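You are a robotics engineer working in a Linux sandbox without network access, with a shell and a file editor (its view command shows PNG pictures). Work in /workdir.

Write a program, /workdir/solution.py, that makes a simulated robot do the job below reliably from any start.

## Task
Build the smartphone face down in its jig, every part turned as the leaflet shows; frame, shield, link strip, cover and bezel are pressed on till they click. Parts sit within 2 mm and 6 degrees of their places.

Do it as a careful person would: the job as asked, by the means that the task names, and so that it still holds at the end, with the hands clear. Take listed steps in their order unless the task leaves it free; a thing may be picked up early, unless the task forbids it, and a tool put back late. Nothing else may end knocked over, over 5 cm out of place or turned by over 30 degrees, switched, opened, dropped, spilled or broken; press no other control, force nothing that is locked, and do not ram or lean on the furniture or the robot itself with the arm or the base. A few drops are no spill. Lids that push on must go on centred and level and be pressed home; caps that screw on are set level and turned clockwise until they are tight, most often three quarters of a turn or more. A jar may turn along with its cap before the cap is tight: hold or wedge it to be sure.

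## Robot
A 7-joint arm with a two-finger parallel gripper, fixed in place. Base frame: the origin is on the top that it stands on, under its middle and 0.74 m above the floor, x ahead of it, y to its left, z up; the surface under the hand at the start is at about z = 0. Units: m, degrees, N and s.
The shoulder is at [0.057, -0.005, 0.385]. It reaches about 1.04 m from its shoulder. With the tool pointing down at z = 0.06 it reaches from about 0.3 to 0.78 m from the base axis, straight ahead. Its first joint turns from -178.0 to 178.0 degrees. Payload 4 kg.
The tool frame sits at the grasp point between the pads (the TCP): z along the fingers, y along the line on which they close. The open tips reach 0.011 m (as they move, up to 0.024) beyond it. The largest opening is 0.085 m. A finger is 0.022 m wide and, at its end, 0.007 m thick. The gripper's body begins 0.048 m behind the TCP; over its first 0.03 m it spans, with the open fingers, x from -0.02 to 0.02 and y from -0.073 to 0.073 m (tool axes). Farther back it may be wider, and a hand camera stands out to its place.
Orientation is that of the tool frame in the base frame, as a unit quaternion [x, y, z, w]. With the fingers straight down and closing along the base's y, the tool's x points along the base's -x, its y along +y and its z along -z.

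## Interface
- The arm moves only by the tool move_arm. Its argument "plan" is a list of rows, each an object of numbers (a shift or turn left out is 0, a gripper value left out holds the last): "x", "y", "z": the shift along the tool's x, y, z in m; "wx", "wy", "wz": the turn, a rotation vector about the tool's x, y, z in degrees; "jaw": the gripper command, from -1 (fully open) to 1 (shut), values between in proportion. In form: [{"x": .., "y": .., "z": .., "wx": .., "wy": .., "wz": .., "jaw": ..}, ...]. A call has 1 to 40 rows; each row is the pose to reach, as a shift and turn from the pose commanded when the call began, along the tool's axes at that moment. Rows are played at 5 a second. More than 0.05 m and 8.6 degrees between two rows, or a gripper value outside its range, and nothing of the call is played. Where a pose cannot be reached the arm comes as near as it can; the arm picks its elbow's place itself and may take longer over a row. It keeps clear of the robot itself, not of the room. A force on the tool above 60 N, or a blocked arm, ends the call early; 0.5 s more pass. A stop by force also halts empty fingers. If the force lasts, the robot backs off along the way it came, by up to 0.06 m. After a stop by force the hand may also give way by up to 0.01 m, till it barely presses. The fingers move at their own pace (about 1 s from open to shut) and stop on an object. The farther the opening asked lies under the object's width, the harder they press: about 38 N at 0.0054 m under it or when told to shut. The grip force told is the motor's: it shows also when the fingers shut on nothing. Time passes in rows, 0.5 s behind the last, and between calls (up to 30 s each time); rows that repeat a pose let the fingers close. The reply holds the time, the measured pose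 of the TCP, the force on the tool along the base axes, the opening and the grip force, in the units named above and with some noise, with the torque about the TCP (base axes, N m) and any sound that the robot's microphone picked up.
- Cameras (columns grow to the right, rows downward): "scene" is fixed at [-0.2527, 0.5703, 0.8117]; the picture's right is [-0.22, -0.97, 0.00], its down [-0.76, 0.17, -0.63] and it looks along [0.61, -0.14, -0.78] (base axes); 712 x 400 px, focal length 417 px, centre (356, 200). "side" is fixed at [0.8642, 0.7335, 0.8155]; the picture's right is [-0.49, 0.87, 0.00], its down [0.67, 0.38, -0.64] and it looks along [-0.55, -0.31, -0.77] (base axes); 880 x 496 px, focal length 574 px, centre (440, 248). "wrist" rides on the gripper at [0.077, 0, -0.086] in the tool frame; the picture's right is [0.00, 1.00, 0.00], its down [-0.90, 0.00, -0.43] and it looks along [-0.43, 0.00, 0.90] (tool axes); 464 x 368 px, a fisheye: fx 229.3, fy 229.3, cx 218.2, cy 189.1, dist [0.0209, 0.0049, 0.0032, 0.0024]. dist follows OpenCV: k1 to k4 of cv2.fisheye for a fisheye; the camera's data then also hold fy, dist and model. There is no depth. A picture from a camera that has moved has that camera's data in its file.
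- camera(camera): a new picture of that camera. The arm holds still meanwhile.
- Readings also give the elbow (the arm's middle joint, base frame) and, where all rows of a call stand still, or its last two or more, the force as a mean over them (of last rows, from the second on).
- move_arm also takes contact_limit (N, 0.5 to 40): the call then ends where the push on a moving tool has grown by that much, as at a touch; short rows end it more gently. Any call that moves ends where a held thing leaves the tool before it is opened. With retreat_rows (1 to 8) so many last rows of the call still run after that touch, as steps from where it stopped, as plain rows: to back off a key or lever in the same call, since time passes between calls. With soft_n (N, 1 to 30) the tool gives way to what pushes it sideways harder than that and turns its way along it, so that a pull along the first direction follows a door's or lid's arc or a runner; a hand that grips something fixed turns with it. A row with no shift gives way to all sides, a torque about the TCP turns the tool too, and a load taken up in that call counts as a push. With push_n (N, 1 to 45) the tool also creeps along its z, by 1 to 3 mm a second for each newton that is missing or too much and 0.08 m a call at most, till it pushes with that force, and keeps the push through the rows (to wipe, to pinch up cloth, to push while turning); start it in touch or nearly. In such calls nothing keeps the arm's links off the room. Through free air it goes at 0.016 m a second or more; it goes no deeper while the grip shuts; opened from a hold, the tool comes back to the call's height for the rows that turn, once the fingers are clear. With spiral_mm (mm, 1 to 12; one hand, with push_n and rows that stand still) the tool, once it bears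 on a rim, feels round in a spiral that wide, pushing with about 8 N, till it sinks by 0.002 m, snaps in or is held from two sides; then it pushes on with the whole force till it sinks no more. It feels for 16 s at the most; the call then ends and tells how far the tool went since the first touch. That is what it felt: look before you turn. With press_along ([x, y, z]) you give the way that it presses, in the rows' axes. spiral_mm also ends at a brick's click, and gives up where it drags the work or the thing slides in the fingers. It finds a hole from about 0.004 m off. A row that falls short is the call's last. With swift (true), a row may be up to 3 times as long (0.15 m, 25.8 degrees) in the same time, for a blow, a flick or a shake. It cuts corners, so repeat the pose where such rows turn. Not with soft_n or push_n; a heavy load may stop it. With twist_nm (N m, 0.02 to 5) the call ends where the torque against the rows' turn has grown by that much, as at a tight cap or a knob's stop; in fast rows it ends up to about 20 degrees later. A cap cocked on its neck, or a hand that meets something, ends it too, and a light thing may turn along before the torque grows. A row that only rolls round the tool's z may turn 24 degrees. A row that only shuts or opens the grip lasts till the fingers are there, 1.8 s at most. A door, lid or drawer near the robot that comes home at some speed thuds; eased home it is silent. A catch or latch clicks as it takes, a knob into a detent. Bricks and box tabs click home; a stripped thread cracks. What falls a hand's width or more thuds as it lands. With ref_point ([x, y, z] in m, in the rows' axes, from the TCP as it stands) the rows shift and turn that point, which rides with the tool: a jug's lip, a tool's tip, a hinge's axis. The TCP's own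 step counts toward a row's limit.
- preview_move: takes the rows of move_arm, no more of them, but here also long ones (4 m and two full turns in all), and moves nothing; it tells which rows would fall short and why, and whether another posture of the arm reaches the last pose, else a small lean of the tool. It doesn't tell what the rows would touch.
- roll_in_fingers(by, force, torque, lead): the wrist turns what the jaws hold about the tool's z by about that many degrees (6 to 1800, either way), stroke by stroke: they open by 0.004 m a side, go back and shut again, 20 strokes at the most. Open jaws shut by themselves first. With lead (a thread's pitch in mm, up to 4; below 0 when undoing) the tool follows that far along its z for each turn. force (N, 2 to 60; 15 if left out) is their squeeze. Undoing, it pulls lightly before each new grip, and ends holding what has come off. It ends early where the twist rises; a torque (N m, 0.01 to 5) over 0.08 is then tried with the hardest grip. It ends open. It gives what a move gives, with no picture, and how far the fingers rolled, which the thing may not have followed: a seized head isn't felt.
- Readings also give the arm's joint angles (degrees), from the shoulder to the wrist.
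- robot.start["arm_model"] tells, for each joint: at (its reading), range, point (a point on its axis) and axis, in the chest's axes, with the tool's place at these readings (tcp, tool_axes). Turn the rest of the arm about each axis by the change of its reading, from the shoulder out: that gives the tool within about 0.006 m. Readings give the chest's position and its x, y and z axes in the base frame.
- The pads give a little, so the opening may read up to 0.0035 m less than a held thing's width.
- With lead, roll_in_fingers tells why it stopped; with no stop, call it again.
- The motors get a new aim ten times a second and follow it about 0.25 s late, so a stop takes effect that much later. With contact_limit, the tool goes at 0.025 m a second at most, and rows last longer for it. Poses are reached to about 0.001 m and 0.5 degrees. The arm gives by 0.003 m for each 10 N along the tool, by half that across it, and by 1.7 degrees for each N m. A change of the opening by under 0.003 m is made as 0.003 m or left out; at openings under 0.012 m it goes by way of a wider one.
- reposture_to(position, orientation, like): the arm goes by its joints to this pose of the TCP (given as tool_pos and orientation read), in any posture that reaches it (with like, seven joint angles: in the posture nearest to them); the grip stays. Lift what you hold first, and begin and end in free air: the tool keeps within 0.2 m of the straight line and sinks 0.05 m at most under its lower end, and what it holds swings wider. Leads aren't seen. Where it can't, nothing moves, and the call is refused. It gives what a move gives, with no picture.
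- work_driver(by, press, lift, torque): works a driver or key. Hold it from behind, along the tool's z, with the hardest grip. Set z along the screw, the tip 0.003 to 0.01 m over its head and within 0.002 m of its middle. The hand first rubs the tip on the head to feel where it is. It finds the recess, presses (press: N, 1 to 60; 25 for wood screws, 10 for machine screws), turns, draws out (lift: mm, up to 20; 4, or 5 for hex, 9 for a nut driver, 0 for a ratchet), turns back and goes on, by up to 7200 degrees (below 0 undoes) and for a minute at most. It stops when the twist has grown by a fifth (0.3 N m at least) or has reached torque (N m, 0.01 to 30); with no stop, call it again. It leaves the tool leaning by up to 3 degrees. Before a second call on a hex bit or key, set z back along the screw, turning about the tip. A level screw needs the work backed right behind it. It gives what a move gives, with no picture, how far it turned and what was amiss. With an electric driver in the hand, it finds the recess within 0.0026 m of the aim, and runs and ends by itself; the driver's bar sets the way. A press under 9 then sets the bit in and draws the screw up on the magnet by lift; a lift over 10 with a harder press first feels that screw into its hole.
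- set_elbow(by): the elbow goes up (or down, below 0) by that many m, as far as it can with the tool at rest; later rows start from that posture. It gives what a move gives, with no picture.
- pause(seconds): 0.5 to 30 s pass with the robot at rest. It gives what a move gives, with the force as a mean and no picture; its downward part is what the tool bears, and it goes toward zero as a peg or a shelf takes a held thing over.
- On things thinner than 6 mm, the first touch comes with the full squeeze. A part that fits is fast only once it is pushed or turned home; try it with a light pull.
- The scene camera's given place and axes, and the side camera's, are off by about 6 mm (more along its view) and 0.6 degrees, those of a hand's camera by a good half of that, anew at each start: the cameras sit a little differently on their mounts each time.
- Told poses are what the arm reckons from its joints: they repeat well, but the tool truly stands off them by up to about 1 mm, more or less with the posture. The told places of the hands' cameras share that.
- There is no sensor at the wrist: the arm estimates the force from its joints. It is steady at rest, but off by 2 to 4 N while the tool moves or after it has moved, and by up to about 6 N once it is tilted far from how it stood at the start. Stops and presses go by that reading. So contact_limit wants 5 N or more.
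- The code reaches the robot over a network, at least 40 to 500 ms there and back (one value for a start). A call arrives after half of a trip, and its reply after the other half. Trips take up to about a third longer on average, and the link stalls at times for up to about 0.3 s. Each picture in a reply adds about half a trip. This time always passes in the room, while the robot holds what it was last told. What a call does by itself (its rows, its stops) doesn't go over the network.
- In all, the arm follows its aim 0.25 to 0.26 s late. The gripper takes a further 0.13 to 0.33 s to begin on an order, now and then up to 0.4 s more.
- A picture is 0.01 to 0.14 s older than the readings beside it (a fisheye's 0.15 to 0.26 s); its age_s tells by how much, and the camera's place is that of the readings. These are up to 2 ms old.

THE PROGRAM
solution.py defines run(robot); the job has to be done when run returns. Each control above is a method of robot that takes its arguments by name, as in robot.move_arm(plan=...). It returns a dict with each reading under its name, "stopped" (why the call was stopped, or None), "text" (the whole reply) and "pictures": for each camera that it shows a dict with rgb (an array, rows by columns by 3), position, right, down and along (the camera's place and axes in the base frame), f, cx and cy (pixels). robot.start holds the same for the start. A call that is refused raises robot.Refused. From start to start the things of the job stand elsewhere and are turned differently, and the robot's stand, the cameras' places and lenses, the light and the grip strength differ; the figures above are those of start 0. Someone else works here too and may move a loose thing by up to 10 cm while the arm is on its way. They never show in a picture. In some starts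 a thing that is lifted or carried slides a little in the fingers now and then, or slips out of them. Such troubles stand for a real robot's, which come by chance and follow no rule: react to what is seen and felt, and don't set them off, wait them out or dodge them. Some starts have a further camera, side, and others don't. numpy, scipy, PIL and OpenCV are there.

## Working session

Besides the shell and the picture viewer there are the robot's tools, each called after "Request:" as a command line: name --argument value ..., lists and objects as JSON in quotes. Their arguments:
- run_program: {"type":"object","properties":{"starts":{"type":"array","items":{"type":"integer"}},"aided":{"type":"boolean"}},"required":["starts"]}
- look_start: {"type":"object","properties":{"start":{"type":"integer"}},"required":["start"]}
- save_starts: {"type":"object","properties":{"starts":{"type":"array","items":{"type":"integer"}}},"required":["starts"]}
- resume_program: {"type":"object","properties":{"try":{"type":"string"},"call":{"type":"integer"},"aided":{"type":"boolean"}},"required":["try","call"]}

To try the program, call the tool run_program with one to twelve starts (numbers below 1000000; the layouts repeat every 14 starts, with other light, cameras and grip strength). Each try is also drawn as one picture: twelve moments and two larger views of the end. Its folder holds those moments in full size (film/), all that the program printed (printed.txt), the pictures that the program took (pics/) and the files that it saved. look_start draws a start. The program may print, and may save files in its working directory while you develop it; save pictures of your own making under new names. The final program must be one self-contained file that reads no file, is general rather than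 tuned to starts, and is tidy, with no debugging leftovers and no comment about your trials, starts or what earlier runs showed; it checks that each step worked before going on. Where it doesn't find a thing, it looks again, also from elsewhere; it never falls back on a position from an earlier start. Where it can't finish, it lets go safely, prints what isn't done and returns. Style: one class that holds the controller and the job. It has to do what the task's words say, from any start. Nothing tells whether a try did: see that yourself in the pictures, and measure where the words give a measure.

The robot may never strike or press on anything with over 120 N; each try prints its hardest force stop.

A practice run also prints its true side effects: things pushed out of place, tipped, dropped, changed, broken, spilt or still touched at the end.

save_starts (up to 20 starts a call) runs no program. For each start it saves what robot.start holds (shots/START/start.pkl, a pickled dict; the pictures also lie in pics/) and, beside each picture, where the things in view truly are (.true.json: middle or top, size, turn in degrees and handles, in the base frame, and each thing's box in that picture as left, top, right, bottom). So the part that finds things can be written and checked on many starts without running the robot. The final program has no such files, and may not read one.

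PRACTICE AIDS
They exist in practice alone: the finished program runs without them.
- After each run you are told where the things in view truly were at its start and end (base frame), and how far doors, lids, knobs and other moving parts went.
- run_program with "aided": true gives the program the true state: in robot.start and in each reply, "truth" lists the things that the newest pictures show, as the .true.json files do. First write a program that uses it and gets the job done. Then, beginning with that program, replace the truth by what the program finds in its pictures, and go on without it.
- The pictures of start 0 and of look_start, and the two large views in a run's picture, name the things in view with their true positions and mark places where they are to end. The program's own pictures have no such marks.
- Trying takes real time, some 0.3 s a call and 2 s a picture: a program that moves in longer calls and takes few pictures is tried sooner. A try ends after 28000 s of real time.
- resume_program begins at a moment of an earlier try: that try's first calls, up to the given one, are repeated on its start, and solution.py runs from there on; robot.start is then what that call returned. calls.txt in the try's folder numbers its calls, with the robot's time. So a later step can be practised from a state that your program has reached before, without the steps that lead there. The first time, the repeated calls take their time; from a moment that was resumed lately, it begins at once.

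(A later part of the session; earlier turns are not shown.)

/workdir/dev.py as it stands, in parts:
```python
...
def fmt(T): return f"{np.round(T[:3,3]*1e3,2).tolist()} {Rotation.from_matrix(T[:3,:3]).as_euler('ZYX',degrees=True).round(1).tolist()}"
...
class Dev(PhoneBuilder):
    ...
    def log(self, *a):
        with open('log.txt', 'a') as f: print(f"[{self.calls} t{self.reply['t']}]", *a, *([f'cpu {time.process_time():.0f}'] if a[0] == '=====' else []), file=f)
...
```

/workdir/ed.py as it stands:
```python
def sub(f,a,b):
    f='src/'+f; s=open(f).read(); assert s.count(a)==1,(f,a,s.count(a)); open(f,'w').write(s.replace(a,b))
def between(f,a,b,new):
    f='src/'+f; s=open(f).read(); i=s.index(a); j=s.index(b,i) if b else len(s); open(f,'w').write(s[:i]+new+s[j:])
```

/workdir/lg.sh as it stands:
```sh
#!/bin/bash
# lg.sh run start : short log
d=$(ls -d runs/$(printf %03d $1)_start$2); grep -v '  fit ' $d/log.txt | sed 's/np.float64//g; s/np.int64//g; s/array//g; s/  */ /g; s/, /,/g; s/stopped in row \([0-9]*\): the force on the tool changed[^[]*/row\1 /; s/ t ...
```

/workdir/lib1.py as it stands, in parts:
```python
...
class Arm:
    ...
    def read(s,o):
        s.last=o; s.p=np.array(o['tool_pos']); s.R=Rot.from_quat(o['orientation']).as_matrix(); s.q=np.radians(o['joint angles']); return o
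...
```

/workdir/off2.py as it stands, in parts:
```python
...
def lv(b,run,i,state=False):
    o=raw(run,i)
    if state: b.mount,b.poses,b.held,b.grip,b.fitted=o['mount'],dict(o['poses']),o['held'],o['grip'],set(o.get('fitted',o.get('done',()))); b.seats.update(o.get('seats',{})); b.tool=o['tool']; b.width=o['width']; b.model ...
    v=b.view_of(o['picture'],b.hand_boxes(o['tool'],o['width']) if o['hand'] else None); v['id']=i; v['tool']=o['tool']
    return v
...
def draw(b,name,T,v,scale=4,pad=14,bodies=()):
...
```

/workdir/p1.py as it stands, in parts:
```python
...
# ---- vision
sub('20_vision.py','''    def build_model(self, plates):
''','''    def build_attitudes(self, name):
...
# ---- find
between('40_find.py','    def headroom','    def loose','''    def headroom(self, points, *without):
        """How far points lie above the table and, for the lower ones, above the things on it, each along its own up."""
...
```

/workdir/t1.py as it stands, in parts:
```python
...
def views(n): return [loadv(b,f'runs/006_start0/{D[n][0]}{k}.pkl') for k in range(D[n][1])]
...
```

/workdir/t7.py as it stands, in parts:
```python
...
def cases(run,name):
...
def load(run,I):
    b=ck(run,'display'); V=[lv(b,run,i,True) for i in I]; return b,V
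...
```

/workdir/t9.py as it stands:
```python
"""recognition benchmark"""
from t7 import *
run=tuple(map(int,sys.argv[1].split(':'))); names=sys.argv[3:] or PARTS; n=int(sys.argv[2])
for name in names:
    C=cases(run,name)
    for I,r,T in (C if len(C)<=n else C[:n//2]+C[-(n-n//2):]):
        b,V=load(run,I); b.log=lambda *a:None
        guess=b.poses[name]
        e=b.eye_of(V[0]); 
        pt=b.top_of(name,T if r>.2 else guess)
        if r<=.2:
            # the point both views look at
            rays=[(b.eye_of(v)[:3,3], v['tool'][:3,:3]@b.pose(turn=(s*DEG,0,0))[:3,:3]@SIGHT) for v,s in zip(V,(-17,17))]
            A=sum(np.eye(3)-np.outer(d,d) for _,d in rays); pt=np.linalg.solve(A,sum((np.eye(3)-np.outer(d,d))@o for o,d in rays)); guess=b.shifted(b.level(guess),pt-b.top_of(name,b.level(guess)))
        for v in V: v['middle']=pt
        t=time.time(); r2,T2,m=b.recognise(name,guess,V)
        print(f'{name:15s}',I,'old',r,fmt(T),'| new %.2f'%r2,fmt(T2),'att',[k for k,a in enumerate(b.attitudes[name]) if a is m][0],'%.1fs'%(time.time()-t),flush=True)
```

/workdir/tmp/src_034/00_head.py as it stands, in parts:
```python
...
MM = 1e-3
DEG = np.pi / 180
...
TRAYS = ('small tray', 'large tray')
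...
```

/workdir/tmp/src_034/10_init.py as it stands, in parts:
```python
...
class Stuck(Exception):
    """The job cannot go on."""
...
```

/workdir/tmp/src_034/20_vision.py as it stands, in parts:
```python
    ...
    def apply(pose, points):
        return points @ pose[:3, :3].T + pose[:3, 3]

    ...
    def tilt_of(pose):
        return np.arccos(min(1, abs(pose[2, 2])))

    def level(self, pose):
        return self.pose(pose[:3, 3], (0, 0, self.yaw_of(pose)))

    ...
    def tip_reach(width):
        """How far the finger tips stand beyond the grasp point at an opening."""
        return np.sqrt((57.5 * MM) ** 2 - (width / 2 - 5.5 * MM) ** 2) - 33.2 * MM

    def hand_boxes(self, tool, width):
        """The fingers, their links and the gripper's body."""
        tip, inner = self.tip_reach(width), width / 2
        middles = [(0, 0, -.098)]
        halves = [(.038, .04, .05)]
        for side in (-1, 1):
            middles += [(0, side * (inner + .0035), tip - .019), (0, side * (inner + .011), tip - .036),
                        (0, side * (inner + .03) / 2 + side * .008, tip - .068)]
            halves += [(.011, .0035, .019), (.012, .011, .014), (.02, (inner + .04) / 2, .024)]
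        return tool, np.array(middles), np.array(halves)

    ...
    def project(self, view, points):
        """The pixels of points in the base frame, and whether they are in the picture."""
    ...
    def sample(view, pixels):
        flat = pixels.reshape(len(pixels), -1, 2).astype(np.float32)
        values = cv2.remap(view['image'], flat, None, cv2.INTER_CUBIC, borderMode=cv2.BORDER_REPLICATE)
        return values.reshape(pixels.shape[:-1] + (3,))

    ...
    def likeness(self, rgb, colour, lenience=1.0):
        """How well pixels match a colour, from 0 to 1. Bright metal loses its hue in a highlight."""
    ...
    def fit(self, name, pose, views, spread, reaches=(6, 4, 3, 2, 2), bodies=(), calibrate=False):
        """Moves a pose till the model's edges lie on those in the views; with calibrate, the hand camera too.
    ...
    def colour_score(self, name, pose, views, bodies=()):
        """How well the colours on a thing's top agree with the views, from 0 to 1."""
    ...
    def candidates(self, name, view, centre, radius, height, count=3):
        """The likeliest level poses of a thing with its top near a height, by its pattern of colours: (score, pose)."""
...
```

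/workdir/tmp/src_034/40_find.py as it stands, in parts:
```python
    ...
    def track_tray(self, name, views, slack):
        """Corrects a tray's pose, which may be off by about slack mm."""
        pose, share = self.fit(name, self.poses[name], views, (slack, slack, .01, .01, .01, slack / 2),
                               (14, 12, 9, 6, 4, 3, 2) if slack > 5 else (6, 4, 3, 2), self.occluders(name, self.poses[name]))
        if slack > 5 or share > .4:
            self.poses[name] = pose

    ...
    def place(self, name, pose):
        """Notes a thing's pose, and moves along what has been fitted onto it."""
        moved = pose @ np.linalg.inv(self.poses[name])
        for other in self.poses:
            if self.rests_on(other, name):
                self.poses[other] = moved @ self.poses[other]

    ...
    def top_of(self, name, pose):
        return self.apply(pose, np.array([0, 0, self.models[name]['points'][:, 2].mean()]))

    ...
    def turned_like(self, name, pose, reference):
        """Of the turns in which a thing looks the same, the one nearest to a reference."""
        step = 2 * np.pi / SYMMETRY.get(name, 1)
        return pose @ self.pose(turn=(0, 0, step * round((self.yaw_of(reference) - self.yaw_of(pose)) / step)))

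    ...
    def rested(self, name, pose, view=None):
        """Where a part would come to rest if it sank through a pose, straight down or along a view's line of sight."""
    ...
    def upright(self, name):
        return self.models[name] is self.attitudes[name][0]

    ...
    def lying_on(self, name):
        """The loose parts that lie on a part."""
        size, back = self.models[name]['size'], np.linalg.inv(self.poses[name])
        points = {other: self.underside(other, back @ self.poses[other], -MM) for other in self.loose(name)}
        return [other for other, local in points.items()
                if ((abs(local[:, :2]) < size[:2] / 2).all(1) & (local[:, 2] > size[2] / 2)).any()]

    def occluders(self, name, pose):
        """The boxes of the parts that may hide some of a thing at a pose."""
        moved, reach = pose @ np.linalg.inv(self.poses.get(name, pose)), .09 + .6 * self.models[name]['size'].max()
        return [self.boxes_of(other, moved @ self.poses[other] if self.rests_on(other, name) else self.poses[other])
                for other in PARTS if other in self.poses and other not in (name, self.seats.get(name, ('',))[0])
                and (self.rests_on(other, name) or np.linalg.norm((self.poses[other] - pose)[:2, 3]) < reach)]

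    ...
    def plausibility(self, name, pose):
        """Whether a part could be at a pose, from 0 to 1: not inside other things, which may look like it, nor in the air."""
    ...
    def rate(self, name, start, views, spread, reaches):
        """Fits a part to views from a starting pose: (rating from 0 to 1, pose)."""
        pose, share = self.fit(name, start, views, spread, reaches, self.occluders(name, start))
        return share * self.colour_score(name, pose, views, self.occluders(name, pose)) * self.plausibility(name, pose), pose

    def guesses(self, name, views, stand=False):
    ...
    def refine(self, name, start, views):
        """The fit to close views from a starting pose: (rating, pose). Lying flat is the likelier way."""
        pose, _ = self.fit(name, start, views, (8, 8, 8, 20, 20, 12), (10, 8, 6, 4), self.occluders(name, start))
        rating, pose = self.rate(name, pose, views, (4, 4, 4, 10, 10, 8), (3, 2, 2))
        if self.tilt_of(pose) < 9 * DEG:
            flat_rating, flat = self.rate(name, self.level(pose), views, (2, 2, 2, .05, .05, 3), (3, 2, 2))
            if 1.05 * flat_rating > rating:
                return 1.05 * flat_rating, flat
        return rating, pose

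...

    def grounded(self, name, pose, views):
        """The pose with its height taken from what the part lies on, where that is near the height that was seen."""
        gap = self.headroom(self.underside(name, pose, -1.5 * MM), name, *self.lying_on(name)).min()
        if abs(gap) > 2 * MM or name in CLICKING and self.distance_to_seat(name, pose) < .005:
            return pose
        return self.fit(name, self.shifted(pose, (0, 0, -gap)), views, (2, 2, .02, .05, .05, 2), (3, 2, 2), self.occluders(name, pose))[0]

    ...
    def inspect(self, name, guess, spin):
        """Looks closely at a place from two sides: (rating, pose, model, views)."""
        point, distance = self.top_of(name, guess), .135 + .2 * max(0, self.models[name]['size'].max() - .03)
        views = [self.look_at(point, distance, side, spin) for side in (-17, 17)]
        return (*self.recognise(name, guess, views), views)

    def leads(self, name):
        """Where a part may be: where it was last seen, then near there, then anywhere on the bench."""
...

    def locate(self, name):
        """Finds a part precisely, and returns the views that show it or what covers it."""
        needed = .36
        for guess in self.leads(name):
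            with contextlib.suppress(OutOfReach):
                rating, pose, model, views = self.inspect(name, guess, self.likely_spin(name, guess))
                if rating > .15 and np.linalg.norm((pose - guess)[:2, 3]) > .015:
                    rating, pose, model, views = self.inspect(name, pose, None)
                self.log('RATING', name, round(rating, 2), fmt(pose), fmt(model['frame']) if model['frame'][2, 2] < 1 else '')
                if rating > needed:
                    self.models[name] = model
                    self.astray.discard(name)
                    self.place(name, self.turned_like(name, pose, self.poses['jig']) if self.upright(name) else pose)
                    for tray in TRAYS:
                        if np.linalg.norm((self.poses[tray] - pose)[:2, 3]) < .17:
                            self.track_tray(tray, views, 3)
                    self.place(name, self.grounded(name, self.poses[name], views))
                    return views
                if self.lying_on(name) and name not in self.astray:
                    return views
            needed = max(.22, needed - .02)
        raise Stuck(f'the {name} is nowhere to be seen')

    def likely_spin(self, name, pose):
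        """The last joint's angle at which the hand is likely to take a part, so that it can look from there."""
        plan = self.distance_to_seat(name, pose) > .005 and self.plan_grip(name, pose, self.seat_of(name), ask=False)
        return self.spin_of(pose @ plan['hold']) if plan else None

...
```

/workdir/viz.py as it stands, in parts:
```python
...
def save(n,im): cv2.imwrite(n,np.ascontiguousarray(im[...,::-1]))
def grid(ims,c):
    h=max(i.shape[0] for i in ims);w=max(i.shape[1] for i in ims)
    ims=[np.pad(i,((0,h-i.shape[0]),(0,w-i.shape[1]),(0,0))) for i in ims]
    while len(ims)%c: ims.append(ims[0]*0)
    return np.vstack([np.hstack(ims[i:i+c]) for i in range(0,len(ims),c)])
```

View /workdir/tmp/a.png

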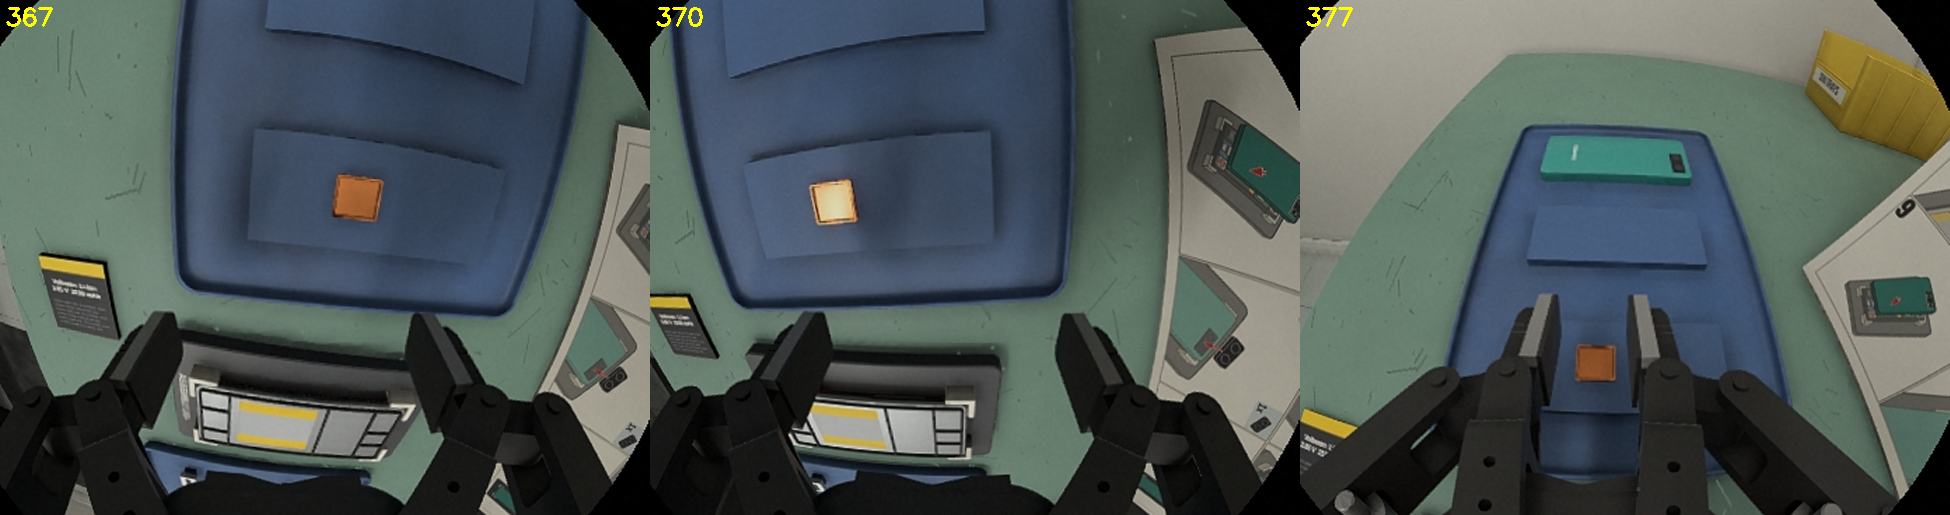

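```bash
cd /workdir && cat > t10.py <<'E'
from t7 import *
ims=[]
def rim(b,T,V):
    out=[]
    for v in V:
        s=np.linspace(-1,1,25); inset=np.arange(.6,3.6,.25)*MM
        size=b.models['shield']['size']; r=[]
        for ax in (0,1):
            for sg in (-1,1):
                P=np.zeros((len(inset),len(s),3)); P[...,ax]=sg*(size[ax]/2-inset[:,None]); P[...,1-ax]=s*size[1-ax]*.3; P[...,2]=size[2]
                L=b.sample(v,b.project(v,b.apply(T,P))[0]).mean((1,2))
                r.append(round(float((np.minimum(np.maximum.accumulate(L),np.maximum.accumulate(L[::-1])[::-1])-L).max()/L.max()),2))
        out.append(r)
    return out
for run in ((34,0),(33,9),(33,6),(33,12),(33,8)):
    for I,r,T in cases(run,'shield')[:3]:
        if r<.3: continue
        b,V=load(run,I)
        print(run,I,r,fmt(T),rim(b,T,V))
        for v in V:
            c=b.project(v,b.top_of('shield',T))[0].astype(int)
            ims.append(cv2.resize(v['rgb'][c[1]-26:c[1]+26,c[0]-26:c[0]+26],(208,208),interpolation=cv2.INTER_CUBIC))
save('tmp/a.png',grid(ims,8))
E
python3 t10.py
```

```text
(34, 0) [152, 156] 0.95 [31.57, 314.05, 10.2] [-0.2, 0.0, 0.0] [[0.0, 0.0, 0.01, 0.0], [0.0, 0.01, 0.0, 0.03]]
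(34, 0) [367, 370] 0.55 [484.05, 354.16, 11.16] [93.9, 7.4, -2.9] [[0.34, 0.0, 0.0, 0.01], [0.0, 0.01, 0.01, 0.01]]
(33, 9) [960, 964] 0.93 [286.16, 46.56, 8.76] [119.7, 27.3, -7.3] [[0.02, 0.03, 0.0, 0.04], [0.0, 0.0, 0.0, 0.0]]
(33, 9) [994, 997] 0.94 [625.11, -226.02, 11.14] [140.8, 0.0, 0.0] [[0.0, 0.0, 0.01, 0.0], [0.0, 0.0, 0.0, 0.0]]
(33, 9) [1026, 1030] 0.91 [435.0, -70.62, 35.94] [136.4, 0.0, 0.0] [[0.01, 0.01, 0.02, 0.0], [0.0, 0.0, 0.0, 0.0]]
(33, 6) [822, 830] 0.96 [203.65, 267.87, 7.8] [138.8, 14.6, -12.9] [[0.01, 0.05, 0.0, 0.0], [0.05, 0.0, 0.0, 0.0]]
(33, 6) [875, 878] 0.88 [406.69, 307.22, 36.38] [-179.0, 0.0, 0.0] [[0.0, 0.0, 0.0, 0.0], [0.02, 0.03, 0.02, 0.0]]
(33, 6) [888, 891] 0.9 [410.04, 310.2, 35.53] [-178.2, 0.0, 0.0] [[0.0, 0.0, 0.0, 0.0], [0.0, 0.0, 0.0, 0.0]]
(33, 12) [564, 568] 0.82 [170.76, 263.96, 11.82] [178.0, 0.0, 0.0] [[0.0, 0.0, 0.0, 0.01], [0.01, 0.01, 0.0, 0.0]]
(33, 12) [604, 607] 0.86 [506.27, 306.68, 36.22] [179.0, 0.0, 0.0] [[0.02, 0.01, 0.0, 0.0], [0.01, 0.01, 0.0, 0.01]]
(33, 12) [617, 620] 0.89 [506.51, 306.31, 34.7] [179.1, 0.0, 0.0] [[0.03, 0.01, 0.0, 0.0], [0.01, 0.01, 0.0, 0.01]]
(33, 8) [573, 577] 0.59 [345.96, 111.35, 6.35] [-143.0, -0.7, 22.5] [[0.0, 0.0, 0.0, 0.0], [0.0, 0.0, 0.0, 0.01]]
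(33, 8) [617, 620] 0.86 [506.2, -0.45, 35.62] [134.7, 0.0, 0.0] [[0.0, 0.0, 0.0, 0.0], [0.0, 0.0, 0.0, 0.0]]
(33, 8) [630, 633] 0.84 [509.66, -1.08, 34.68] [134.8, 0.0, 0.0] [[0.0, 0.0, 0.0, 0.0], [0.0, 0.0, 0.0, 0.0]]
```

View /workdir/tmp/a.png

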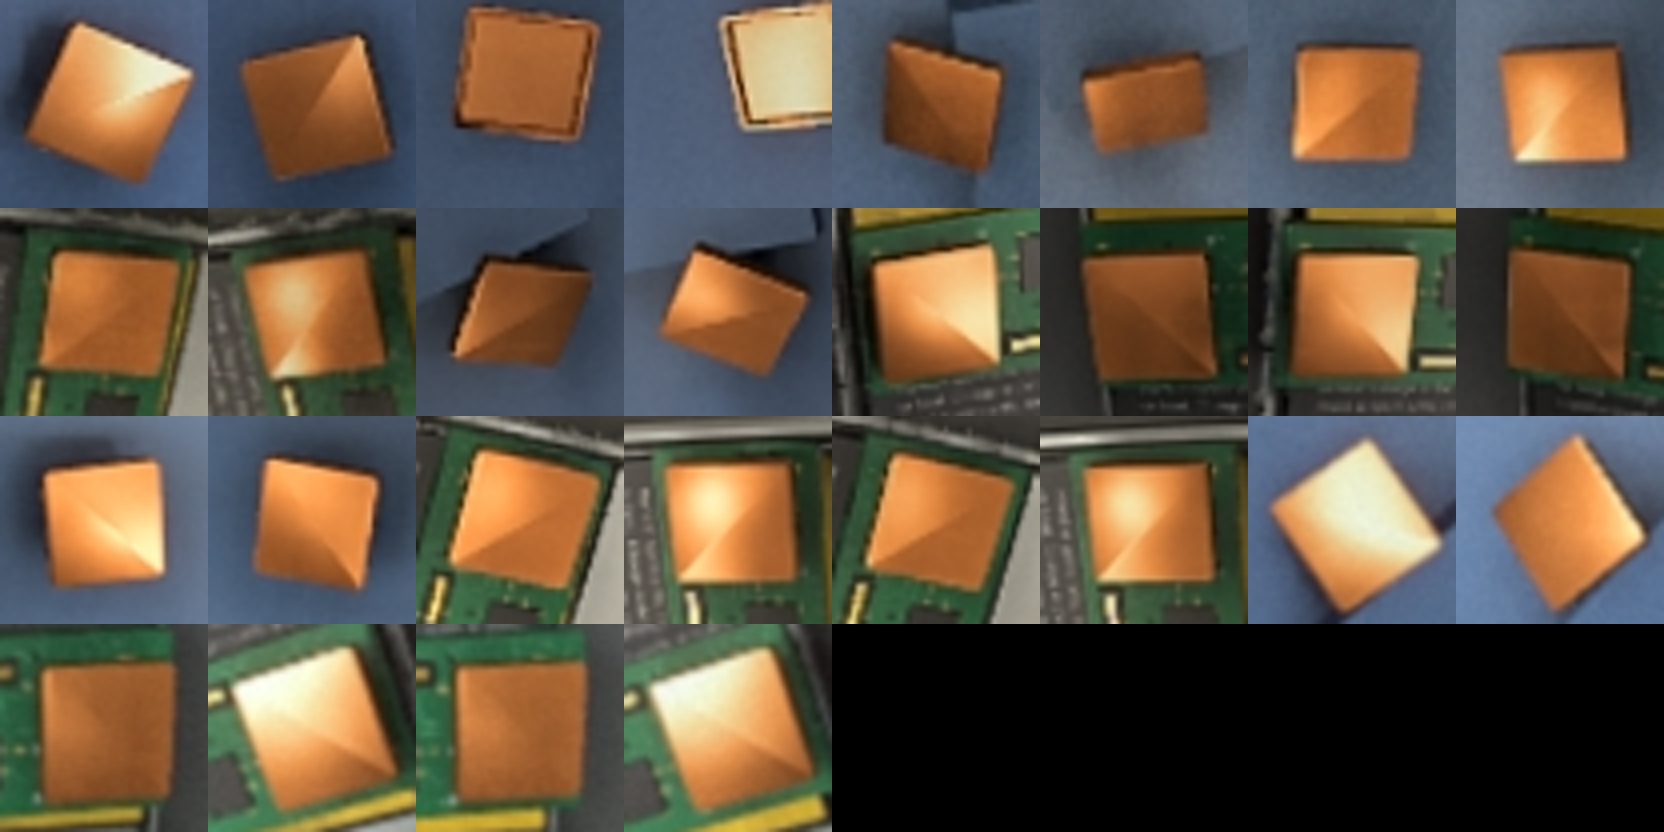

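```bash
cd /workdir && cat > p35.py <<'E'
from ed import *
# hand boxes
sub('20_vision.py','''        tip, inner = self.tip_reach(width), width / 2
''','''        tip, inner = self.tip_reach(width), width / 2
        near, far = min(inner, .012), inner + .043
''')
sub('20_vision.py','(0, side * (inner + .03) / 2 + side * .008, tip - .068)]','(0, side * (near + far) / 2, tip - .068)]')
sub('20_vision.py','(.02, (inner + .04) / 2, .024)]','(.02, (far - near) / 2, .024)]')
# recognition
sub('40_find.py','''        return share * self.colour_score(name, pose, views, self.occluders(name, pose)) * self.plausibility(name, pose), pose
''','''        colours = self.colour_score(name, pose, views, self.occluders(name, pose)) ** (1 if self.upright(name) else 2)
        return share * colours * self.plausibility(name, pose), pose
''')
between('40_find.py','        if self.tilt_of(pose) < 9 * DEG:\n','    def grounded','''        if self.tilt_of(pose) < 9 * DEG or not self.upright(name):
            favour = 1.05 if self.upright(name) else 1.3
            flat_rating, flat = self.rate(name, self.level(pose), views, (2, 2, 2, .05, .05, 3), (4, 3, 2, 2))
            if favour * flat_rating > rating:
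                return favour * flat_rating, flat
        return rating, pose

    def shows_hollow(self, name, pose, views):
        """Whether a can lies with its open side up: then its inner walls show as a dark line within a bright rim."""
        size = self.models[name]['size']
        inset, along = np.meshgrid(np.arange(-2, 3.5, .25) * MM, np.linspace(-.3, .3, 25), indexing='ij')
        depths = []
        for view, axis, side in itertools.product(views, (0, 1), (-1, 1)):
            plan = np.stack([side * (size[axis] / 2 - inset), along * size[1 - axis]][::1 - 2 * axis], -1)
            rgb = self.sample(view, self.project(view, self.apply(pose, np.insert(plan, 2, size[2], -1)))[0])
            red = rgb[..., 0]
            rim = np.maximum.accumulate(red * (self.likeness(rgb, self.models[name]['colours'][0], 1.5) > .5))
            floor = np.maximum.accumulate(red[::-1])[::-1]
            depths.append((np.maximum(np.minimum(rim, floor) - red, 0).max(0) / red.max(0)).mean())
        self.log('hollow', np.round(depths, 2))
        return np.median(depths) > .08

    def recognise(self, name, guess, views):
        """The best fit of a part to close views of a place, however it lies: (rating, pose, model)."""
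        noted, rated, doubt = self.models[name], [], 1
        point = views[0]['middle']
        for model in self.attitudes[name]:
            self.models[name] = model
            found = [pose for _, pose in self.candidates(name, views[0], point, .035, point[2], 2)]
            for index, start in enumerate([guess] + found[:1] + [self.rested(name, pose, views[0]) for pose in found]):
                if index < 2 or max(entry[0] for entry in rated) < .5:
                    for turn in (0, np.pi / 2) if name == 'shield' else (0,):
                        rating, pose = self.refine(name, start @ self.pose(turn=(0, 0, turn)), views)
                        known = model is noted and not self.upright(name) and np.linalg.norm((pose - guess)[:2, 3]) < .005
                        rated.append((rating * doubt * (1.5 if known else 1), pose, model))
            if self.upright(name):
                doubt = 1 - max(entry[0] for entry in rated)
                if doubt < .6:
                    break
        rating, pose, model = max(rated, key=lambda entry: entry[0])
        if name == 'shield' and abs(model['frame'][2, 2]) > .5:
            self.models[name] = model
            model = self.attitudes[name][int(self.shows_hollow(name, pose, views))]
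        self.models[name] = noted
        return rating, pose, model

''')
E
python3 p35.py && cat >> t7.py <<'E'
E
python3 - <<'E'
import re
s=open('/workdir/t9.py').read()
s=s.replace("b.log=lambda *a:None","b.log=lambda *a:print('   ',*a)")
s=s.replace("        guess=b.poses[name]\n","        guess=b.poses[name]\n")
open('/workdir/t9.py','w').write(s)
E
(python3 t9.py 34:0 9 shield bezel 'silver camera' motor > tmp/r0.txt 2>&1 &) ; python3 t9.py 34:12 8 loudspeaker 'charging board' earpiece 'gold camera' > tmp/r12.txt 2>&1; sleep 5; cut -c1-190 tmp/r0.txt tmp/r12.txt
```

```text
    hollow [0.01 0.   0.   0.   0.   0.   0.   0.02]
shield          [152, 156] old 0.95 [31.57, 314.05, 10.2] [-0.2, 0.0, 0.0] | new 0.95 [31.57, 314.06, 10.2] [-0.2, -0.0, 0.0] att 0 0.3s
    hollow [0.24 0.   0.05 0.04 0.01 0.28 0.03 0.14]
shield          [367, 370] old 0.55 [484.05, 354.16, 11.16] [93.9, 7.4, -2.9] | new 0.55 [484.08, 354.16, 11.22] [93.9, 7.8, -2.8] att 0 0.2s
bezel           [459, 462] old 0.56 [179.24, 389.86, 10.95] [0.0, 0.0, 0.0] | new 0.56 [179.23, 389.86, 10.95] [-180.0, -0.0, -0.0] att 0 0.4s
bezel           [506, 509] old 0.71 [193.71, 330.52, 9.98] [-178.0, 0.1, -4.6] | new 1.18 [193.77, 328.34, 9.82] [-178.8, 0.0, -0.0] att 5 1.7s
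silver camera   [611, 615] old 1.0 [109.06, 437.79, 10.57] [-0.2, 0.0, 0.0] | new 1.00 [109.06, 437.79, 10.57] [179.8, -0.0, -0.0] att 0 0.2s
silver camera   [669, 673] old 0.46 [188.58, 330.02, 11.31] [178.7, -18.5, 0.0] | new 0.30 [188.58, 330.01, 11.31] [-1.3, 18.5, -0.1] att 4 1.6s
silver camera   [751, 754] old 0.78 [204.7, 330.91, 9.83] [0.3, 0.0, 0.0] | new 0.80 [204.7, 330.91, 9.83] [0.3, -0.0, 0.0] att 1 1.0s
silver camera   [869, 873] old 0.69 [193.66, 327.73, 10.41] [-89.8, 0.0, 0.0] | new 0.78 [193.66, 327.73, 10.41] [-89.8, -0.0, 0.0] att 4 1.1s
silver camera   [947, 951] old 0.93 [193.36, 331.54, 10.75] [0.7, 0.0, 0.0] | new 0.93 [193.36, 331.54, 10.75] [0.7, -0.0, 0.0] att 0 0.2s
silver camera   [958, 962] old 0.94 [193.38, 331.49, 10.23] [1.0, 0.0, 0.0] | new 0.94 [193.38, 331.49, 10.24] [-179.0, 0.0, -0.0] att 0 0.2s
silver camera   [997, 1001] old 0.87 [321.19, 304.05, 25.09] [-179.7, 0.0, 0.0] | new 0.87 [321.19, 304.05, 25.08] [0.2, -0.0, 0.0] att 0 0.2s
motor           [386, 389] old 0.87 [58.98, 438.04, 11.08] [-0.1, 0.0, 0.0] | new 0.87 [58.98, 438.04, 11.08] [-0.1, 0.0, 0.0] att 0 0.2s
motor           [394, 397] old 0.87 [59.17, 438.13, 10.37] [179.9, 0.0, 0.0] | new 0.87 [59.17, 438.13, 10.37] [179.9, -0.0, 0.0] att 0 0.2s
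motor           [403, 406] old 0.88 [59.02, 438.12, 10.95] [-0.3, 0.0, 0.0] | new 0.88 [59.02, 438.12, 10.95] [-0.3, 0.0, -0.0] att 0 0.2s
motor           [413, 416] old 0.86 [59.04, 438.14, 10.72] [-0.4, 0.0, 0.0] | new 0.87 [59.04, 438.14, 10.72] [-0.4, 0.0, -0.0] att 0 0.2s
motor           [451, 454] old 0.74 [320.58, 406.97, 25.14] [-179.4, 0.0, 0.0] | new 0.73 [320.58, 406.97, 25.15] [0.5, 0.0, 0.0] att 0 0.2s
loudspeaker     [145, 149] old 0.86 [250.61, 323.96, 10.68] [178.4, 0.0, 0.0] | new 0.86 [250.61, 323.96, 10.68] [178.4, 0.0, -0.0] att 0 0.3s
loudspeaker     [208, 211] old 0.74 [628.08, 309.61, 10.61] [178.4, 0.0, 0.0] | new 1.13 [628.09, 309.6, 10.61] [178.4, -0.0, -0.0] att 4 1.1s
loudspeaker     [240, 243] old 0.91 [717.03, 307.02, 11.16] [178.4, 0.0, 0.0] | new 1.36 [717.04, 307.02, 11.16] [178.4, -0.0, -0.0] att 1 0.9s
charging board  [255, 259] old 0.51 [196.77, 325.8, 10.9] [178.2, 0.0, 0.0] | new 0.52 [196.77, 325.8, 10.9] [178.2, 0.0, -0.0] att 0 0.3s
charging board  [374, 377] old 0.34 [630.47, 307.38, 9.74] [178.1, 0.0, 0.0] | new 0.29 [630.47, 307.37, 9.75] [178.2, 0.0, 0.0] att 4 1.6s
charging board  [386, 389] old 0.03 [775.47, 225.02, 29.66] [-0.4, -7.5, 1.6] | new 0.01 [775.28, 225.18, 30.3] [-2.6, -0.0, 0.0] att 1 1.7s
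charging board  [392, 395] old 0.12 [634.67, 307.23, 23.55] [62.5, -51.2, -33.5] | new 0.14 [633.32, 310.37, 17.69] [73.5, -39.7, -39.1] att 1 1.5s
charging board  [486, 489] old 0.04 [594.43, 457.59, 9.91] [-72.4, -19.5, 19.6] | new 0.07 [589.0, 467.35, 0.84] [-72.2, -0.0, 0.0] att 0 1.5s
charging board  [524, 527] old 0.11 [863.09, 379.2, 14.07] [88.0, 43.4, 18.4] | new 0.04 [861.67, 382.48, 9.06] [8.1, 0.0, -0.0] att 1 1.6s
charging board  [532, 536] old 0.13 [102.59, 386.33, 5.68] [88.7, 1.3, -4.1] | new 0.08 [102.29, 386.23, 5.17] [88.5, 0.0, -0.0] att 1 1.6s
charging board  [539, 542] old 0.12 [627.41, 309.08, 11.46] [178.4, -10.4, -2.8] | new 0.08 [634.16, 307.49, 8.25] [176.0, 0.0, -0.0] att 1 1.6s
earpiece        [546, 549] old 0.98 [350.41, 382.88, 10.38] [178.2, 0.0, 0.0] | new 0.98 [350.41, 382.88, 10.38] [-1.8, 0.0, -0.0] att 0 0.2s
earpiece        [587, 590] old 0.74 [333.76, 273.51, 11.05] [88.7, 0.0, 0.0] | new 0.81 [333.76, 273.43, 11.07] [88.7, -0.0, -0.0] att 4 1.2s
earpiece        [625, 628] old 0.92 [333.53, 280.26, 10.47] [88.5, 0.0, 0.0] | new 1.33 [333.53, 280.26, 10.47] [88.5, -0.0, -0.0] att 1 0.9s
gold camera     [671, 674] old 0.48 [300.57, 384.23, 10.31] [179.0, 0.0, 0.0] | new 0.48 [300.57, 384.23, 10.31] [-1.0, 0.0, -0.0] att 0 0.3s
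gold camera     [678, 681] old 0.47 [300.53, 384.43, 9.82] [-2.1, 0.0, 0.0] | new 0.47 [300.53, 384.42, 9.82] [177.9, -0.0, 0.0] att 0 0.3s
gold camera     [686, 689] old 0.47 [300.54, 384.14, 8.77] [178.3, 0.0, 0.0] | new 0.45 [300.56, 384.31, 10.58] [178.3, -0.0, 0.0] att 0 0.2s
gold camera     [728, 732] old 0.6 [249.49, 321.34, 8.5] [177.8, 0.0, 0.0] | new 0.48 [249.49, 321.41, 10.28] [177.8, 0.0, 0.0] att 0 0.3s
gold camera     [1576, 1579] old 0.54 [483.52, 255.51, 27.69] [91.3, 0.0, 0.0] | new 0.54 [483.5, 255.51, 27.69] [91.2, 0.0, -0.0] att 0 0.1s
gold camera     [1618, 1621] old 0.42 [490.05, 253.66, 25.57] [0.3, -10.8, 1.4] | new 0.42 [490.05, 253.66, 25.57] [0.3, -10.8, 1.4] att 0 0.2s
gold camera     [1634, 1637] old 0.61 [485.99, 254.6, 26.29] [-178.8, 5.9, -7.0] | new 0.61 [485.99, 254.6, 26.29] [-178.8, 5.9, -7.0] att 0 0.1s
gold camera     [1650, 1653] old 0.55 [486.86, 253.01, 24.52] [-177.5, 9.2, -4.3] | new 0.55 [486.86, 253.01, 24.52] [-177.5, 9.2, -4.3] att 0 0.1s
```

```bash
cd /workdir && cat > p36.py <<'E'
from ed import *
sub('40_find.py','rated.append((rating * doubt * (1.5 if known else 1), pose, model))','rated.append((rating * (1.5 if known else doubt), pose, model))')
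sub('40_find.py','np.arange(-2, 3.5, .25)','np.arange(-3.5, 3.5, .25)')
between('40_find.py','    def locate(self, name):','    def likely_spin','''    def locate(self, name):
        """Finds a part precisely, and returns the views that show it or what covers it."""
        best = 0, None, None, None
        for count, guess in enumerate(self.leads(name)):
            with contextlib.suppress(OutOfReach):
                found = self.inspect(name, guess, self.likely_spin(name, guess))
                if found[0] > .15 and np.linalg.norm((found[1] - guess)[:2, 3]) > .015:
                    found = self.inspect(name, found[1], None)
                self.log('RATING', name, round(found[0], 2), fmt(found[1]), fmt(found[2]['frame']) if found[2]['frame'][2, 2] < 1 else '')
                best = max(best, found, key=lambda entry: entry[0])
                if best[0] > min(.36, .42 - .02 * count):
                    break
                if self.lying_on(name) and name not in self.astray:
                    return found[3]
        rating, pose, model, views = best
        if rating < .18:
            raise Stuck(f'the {name} is nowhere to be seen')
        self.models[name] = model
        self.astray.discard(name)
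        self.place(name, self.turned_like(name, pose, self.poses['jig']) if self.upright(name) else pose)
        for tray in TRAYS:
            if np.linalg.norm((self.poses[tray] - pose)[:2, 3]) < .17:
                self.track_tray(tray, views, 3)
        self.place(name, self.grounded(name, self.poses[name], views))
        return views

''')
E
python3 p36.py; for r in 34:0 33:9 33:6 33:12 33:8; do python3 t9.py $r 9 shield 2>&1 | cut -c1-170; done
```

```text
    hollow [0.01 0.   0.   0.   0.   0.   0.   0.02]
shield          [152, 156] old 0.95 [31.57, 314.05, 10.2] [-0.2, 0.0, 0.0] | new 0.95 [31.57, 314.06, 10.2] [-0.2, -0.0, 0.0] att 0 0.3s
    hollow [0.24 0.   0.05 0.04 0.01 0.28 0.03 0.14]
shield          [367, 370] old 0.55 [484.05, 354.16, 11.16] [93.9, 7.4, -2.9] | new 0.55 [484.08, 354.16, 11.22] [93.9, 7.8, -2.8] att 0 0.2s
    hollow [0.   0.01 0.   0.   0.   0.   0.   0.  ]
shield          [960, 964] old 0.93 [286.16, 46.56, 8.76] [119.7, 27.3, -7.3] | new 0.85 [286.16, 46.57, 8.8] [-60.3, -27.4, 7.4] att 0 0.2s
    hollow [0.   0.   0.02 0.   0.   0.   0.   0.  ]
shield          [994, 997] old 0.94 [625.11, -226.02, 11.14] [140.8, 0.0, 0.0] | new 0.95 [625.11, -226.02, 11.14] [140.8, 0.0, 0.0] att 0 0.2s
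    hollow [0.01 0.   0.01 0.04 0.   0.   0.   0.  ]
shield          [1026, 1030] old 0.91 [435.0, -70.62, 35.94] [136.4, 0.0, 0.0] | new 0.93 [435.0, -70.62, 35.94] [136.4, -0.0, 0.0] att 0 0.4s
    hollow [0.01 0.   0.01 0.11 0.   0.   0.   0.  ]
shield          [1040, 1044] old 0.93 [434.59, -69.98, 34.4] [136.4, 0.0, 0.0] | new 0.94 [434.59, -69.98, 34.4] [136.5, -0.0, 0.0] att 0 0.3s
    hollow [0.   0.01 0.   0.   0.   0.01 0.   0.  ]
shield          [822, 830] old 0.96 [203.65, 267.87, 7.8] [138.8, 14.6, -12.9] | new 0.94 [203.62, 267.89, 7.78] [-41.1, -15.0, 12.8] att 0 0.2s
    hollow [0.   0.   0.   0.01 0.   0.01 0.01 0.  ]
shield          [875, 878] old 0.88 [406.69, 307.22, 36.38] [-179.0, 0.0, 0.0] | new 0.90 [406.69, 307.22, 36.38] [-179.0, 0.0, 0.0] att 0 0.4s
    hollow [0.   0.   0.   0.   0.   0.01 0.   0.  ]
shield          [888, 891] old 0.9 [410.04, 310.2, 35.53] [-178.2, 0.0, 0.0] | new 0.91 [410.04, 310.2, 35.53] [1.8, -0.0, 0.0] att 0 0.4s
    hollow [0.   0.   0.   0.   0.   0.01 0.   0.  ]
shield          [564, 568] old 0.82 [170.76, 263.96, 11.82] [178.0, 0.0, 0.0] | new 0.84 [170.76, 263.95, 11.83] [178.0, 0.0, 0.0] att 0 0.2s
    hollow [0.   0.01 0.   0.01 0.   0.   0.   0.  ]
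shield          [604, 607] old 0.86 [506.27, 306.68, 36.22] [179.0, 0.0, 0.0] | new 0.87 [506.27, 306.68, 36.22] [-1.0, -0.0, -0.0] att 0 0.4s
    hollow [0.   0.01 0.   0.01 0.   0.01 0.   0.  ]
shield          [617, 620] old 0.89 [506.51, 306.31, 34.7] [179.1, 0.0, 0.0] | new 0.91 [506.51, 306.31, 34.7] [-0.9, 0.0, -0.0] att 0 0.3s
    hollow [0. 0. 0. 0. 0. 0. 0. 0.]
shield          [573, 577] old 0.59 [345.96, 111.35, 6.35] [-143.0, -0.7, 22.5] | new 0.58 [345.96, 111.36, 6.39] [37.0, 0.6, -22.7] att 0 0.2s
    hollow [0.   0.   0.   0.36 0.   0.   0.   0.51]
shield          [617, 620] old 0.86 [506.2, -0.45, 35.62] [134.7, 0.0, 0.0] | new 0.87 [506.2, -0.45, 35.62] [134.7, 0.0, -0.0] att 0 0.3s
    hollow [0.   0.   0.   0.39 0.   0.   0.   0.53]
shield          [630, 633] old 0.84 [509.66, -1.08, 34.68] [134.8, 0.0, 0.0] | new 0.85 [509.66, -1.08, 34.68] [134.8, 0.0, -0.0] att 0 0.3s
```

```bash
cd /workdir && cat > p37.py <<'E'
from ed import *
sub('40_find.py',"red * (self.likeness(rgb, self.models[name]['colours'][0], 1.5) > .5))","red * (red > rgb[..., 1:].max(-1) + 8))")
sub('40_find.py',"np.median(depths) > .08","np.median(depths) > .05")
E
python3 p37.py; for r in 34:0 33:9 33:6 33:12 33:8; do python3 t9.py $r 9 shield 2>&1 | grep hollow; done; python3 - <<'E'
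from t7 import *
b,V=load((34,0),[367,370]); T=cases((34,0),'shield')[1][2]
save('tmp/a.png',grid([draw(b,'shield',T,v,400,8) for v in V],2))
E
```

```text
    hollow [0.01 0.   0.   0.   0.   0.   0.   0.02]
    hollow [0.24 0.   0.05 0.05 0.02 0.42 0.1  0.26]
    hollow [0.   0.01 0.   0.   0.   0.   0.   0.  ]
    hollow [0.   0.   0.02 0.   0.   0.   0.   0.  ]
    hollow [0.01 0.   0.01 0.08 0.   0.   0.   0.  ]
    hollow [0.01 0.   0.01 0.19 0.   0.   0.   0.  ]
    hollow [0.   0.01 0.   0.01 0.   0.01 0.   0.  ]
    hollow [0.   0.   0.   0.01 0.   0.01 0.01 0.  ]
    hollow [0.   0.   0.   0.   0.   0.01 0.   0.  ]
    hollow [0.   0.   0.   0.   0.   0.01 0.   0.  ]
    hollow [0.   0.01 0.   0.01 0.   0.   0.   0.  ]
    hollow [0.   0.01 0.   0.01 0.   0.01 0.   0.  ]
    hollow [0. 0. 0. 0. 0. 0. 0. 0.]
    hollow [0.   0.   0.01 0.36 0.   0.   0.   0.51]
    hollow [0.   0.   0.   0.39 0.   0.   0.   0.53]
```

View /workdir/tmp/a.png

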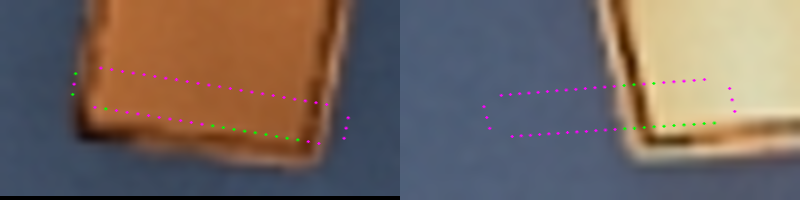

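```bash
cd /workdir && W=330 ./lg.sh 34 0 | grep -v refused | awk -F'[][]' '$2>=355 && $2<=378' ; grep -E '^(36[0-9]|370) ' runs/034_start0/trace.txt | cut -c1-200; python3 - <<'E'
from t7 import *
b,V=load((34,0),[367,370]); b.models['shield']=b.attitudes['shield'][0]
V.append(lv(b,(34,0),377))
for v in V:
    for s,p in b.candidates('shield',v,(.484,.354),.03,.0138,1): print(v['id'],s,fmt(p),fmt(b.fit('shield',p,[v],(4,4,.01,.01,.01,10))[0]))
E
```

```text
[356] grip [-0.48,2.2,-3.54] [-0.2,0.0,8.0] 0.46 9
[359] set down shield [484.73,340.79,20.83] [4.2,0.1,-90.0] 36.6
[370] RATING shield 0.55 [484.05,354.16,11.16] [93.9,7.4,-2.9] 
[371] TRUE {'name': 'copper shield','centre': [0.484,0.353,0.012],'yaw': 4.0,'tilt': 180,'foot_top_z': [0.011,0.014]}
[371] PLAN shield [484.3,354.29,12.16] [94.3,7.4,-2.8] hold [-2.14,17.07,21.2] [79.7,59.5,-11.9] cost 9.0779 width 0.0185 bite 0.0010
[377] last look [0.0,0.0,0.0] [-0.0,0.0,0.0] 0.0
[377] TROUBLE the shield is no longer where it was
[377] ===== motor cpu 44
360 290.3 move_arm 1 {} [483.1, 367.0, 36.7] [-85.7, -38.0, -0.3] w 0.0215 0.1 F [-1.24, -2.82, 0.07] q [54.3, 83.1, 2.8, 36.2, 20.8, 91.0, 35.7] None []
361 291.5 move_arm 3 {} [483.6, 366.3, 44.1] [-85.6, -37.9, -0.4] w 0.022 0.1 F [-1.4, -1.9, -2.0] q [54.2, 82.2, 2.8, 37.0, 20.8, 91.0, 35.9] None []
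362 292.7 move_arm 3 {} [483.4, 366.3, 73.9] [-85.6, -37.9, -0.4] w 0.022 0.1 F [-0.2, -2.9, -2.2] q [54.2, 79.0, 2.8, 38.7, 21.0, 92.3, 36.4] None []
363 294.5 move_arm 1 {} [483.3, 366.3, 73.5] [-85.6, -37.9, -0.4] w 0.0853 0.0 F [-0.11, -3.03, -2.45] q [54.2, 79.1, 2.8, 38.6, 21.0, 92.4, 36.5] None []
364 297.8 reposture_to 0 {} [466.2, 373.9, 68.8] [-126.0, -15.4, 9.3] w 0.0853 0.1 F [-1.2, -1.4, -1.0] q [48.4, 65.2, -0.1, 63.9, 11.9, 66.0, 0.5] None []
365 300.3 reposture_to 0 {} [441.6, 373.4, 66.8] [-169.9, -0.1, -0.1] w 0.0853 0.0 F [-0.1, -0.1, -2.2] q [44.8, 54.9, 1.1, 88.0, -1.8, 37.2, -32.6] None []
366 301.4 pause 0 {'seconds': 0.5} [441.5, 373.2, 66.7] [-169.9, -0.1, -0.1] w 0.0853 0.2 F [-0.18, -0.49, -2.33] q [44.8, 54.9, 1.1, 88.0, -1.8, 37.2, -32.6] None []
368 302.8 reposture_to 0 {} [446.9, 303.9, 66.5] [-180.0, -0.1, -0.1] w 0.0853 0.1 F [-0.1, 0.4, 0.0] q [37.9, 51.7, 0.0, 97.3, -0.4, 31.0, -37.6] None []
369 303.9 pause 0 {'seconds': 0.5} [446.8, 304.2, 66.2] [-179.9, -0.1, -0.0] w 0.0853 0.0 F [-0.09, 0.46, -0.05] q [38.0, 51.8, 0.1, 97.2, -0.3, 31.1, -37.6] None []
367 0.9651780709166526 [483.76, 353.76, 11.0] [0.0, 0.0, 0.0] [483.72, 353.69, 11.0] [3.8, 0.0, -0.0]
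370 0.2647781995496749 [483.76, 353.76, 11.0] [0.0, 0.0, 0.0] [484.3, 353.43, 11.0] [3.7, -0.0, -0.0]
377 0.6769535006841783 [482.86, 353.76, 11.0] [0.0, 0.0, 0.0] [483.3, 353.14, 11.0] [5.7, -0.0, -0.0]
```

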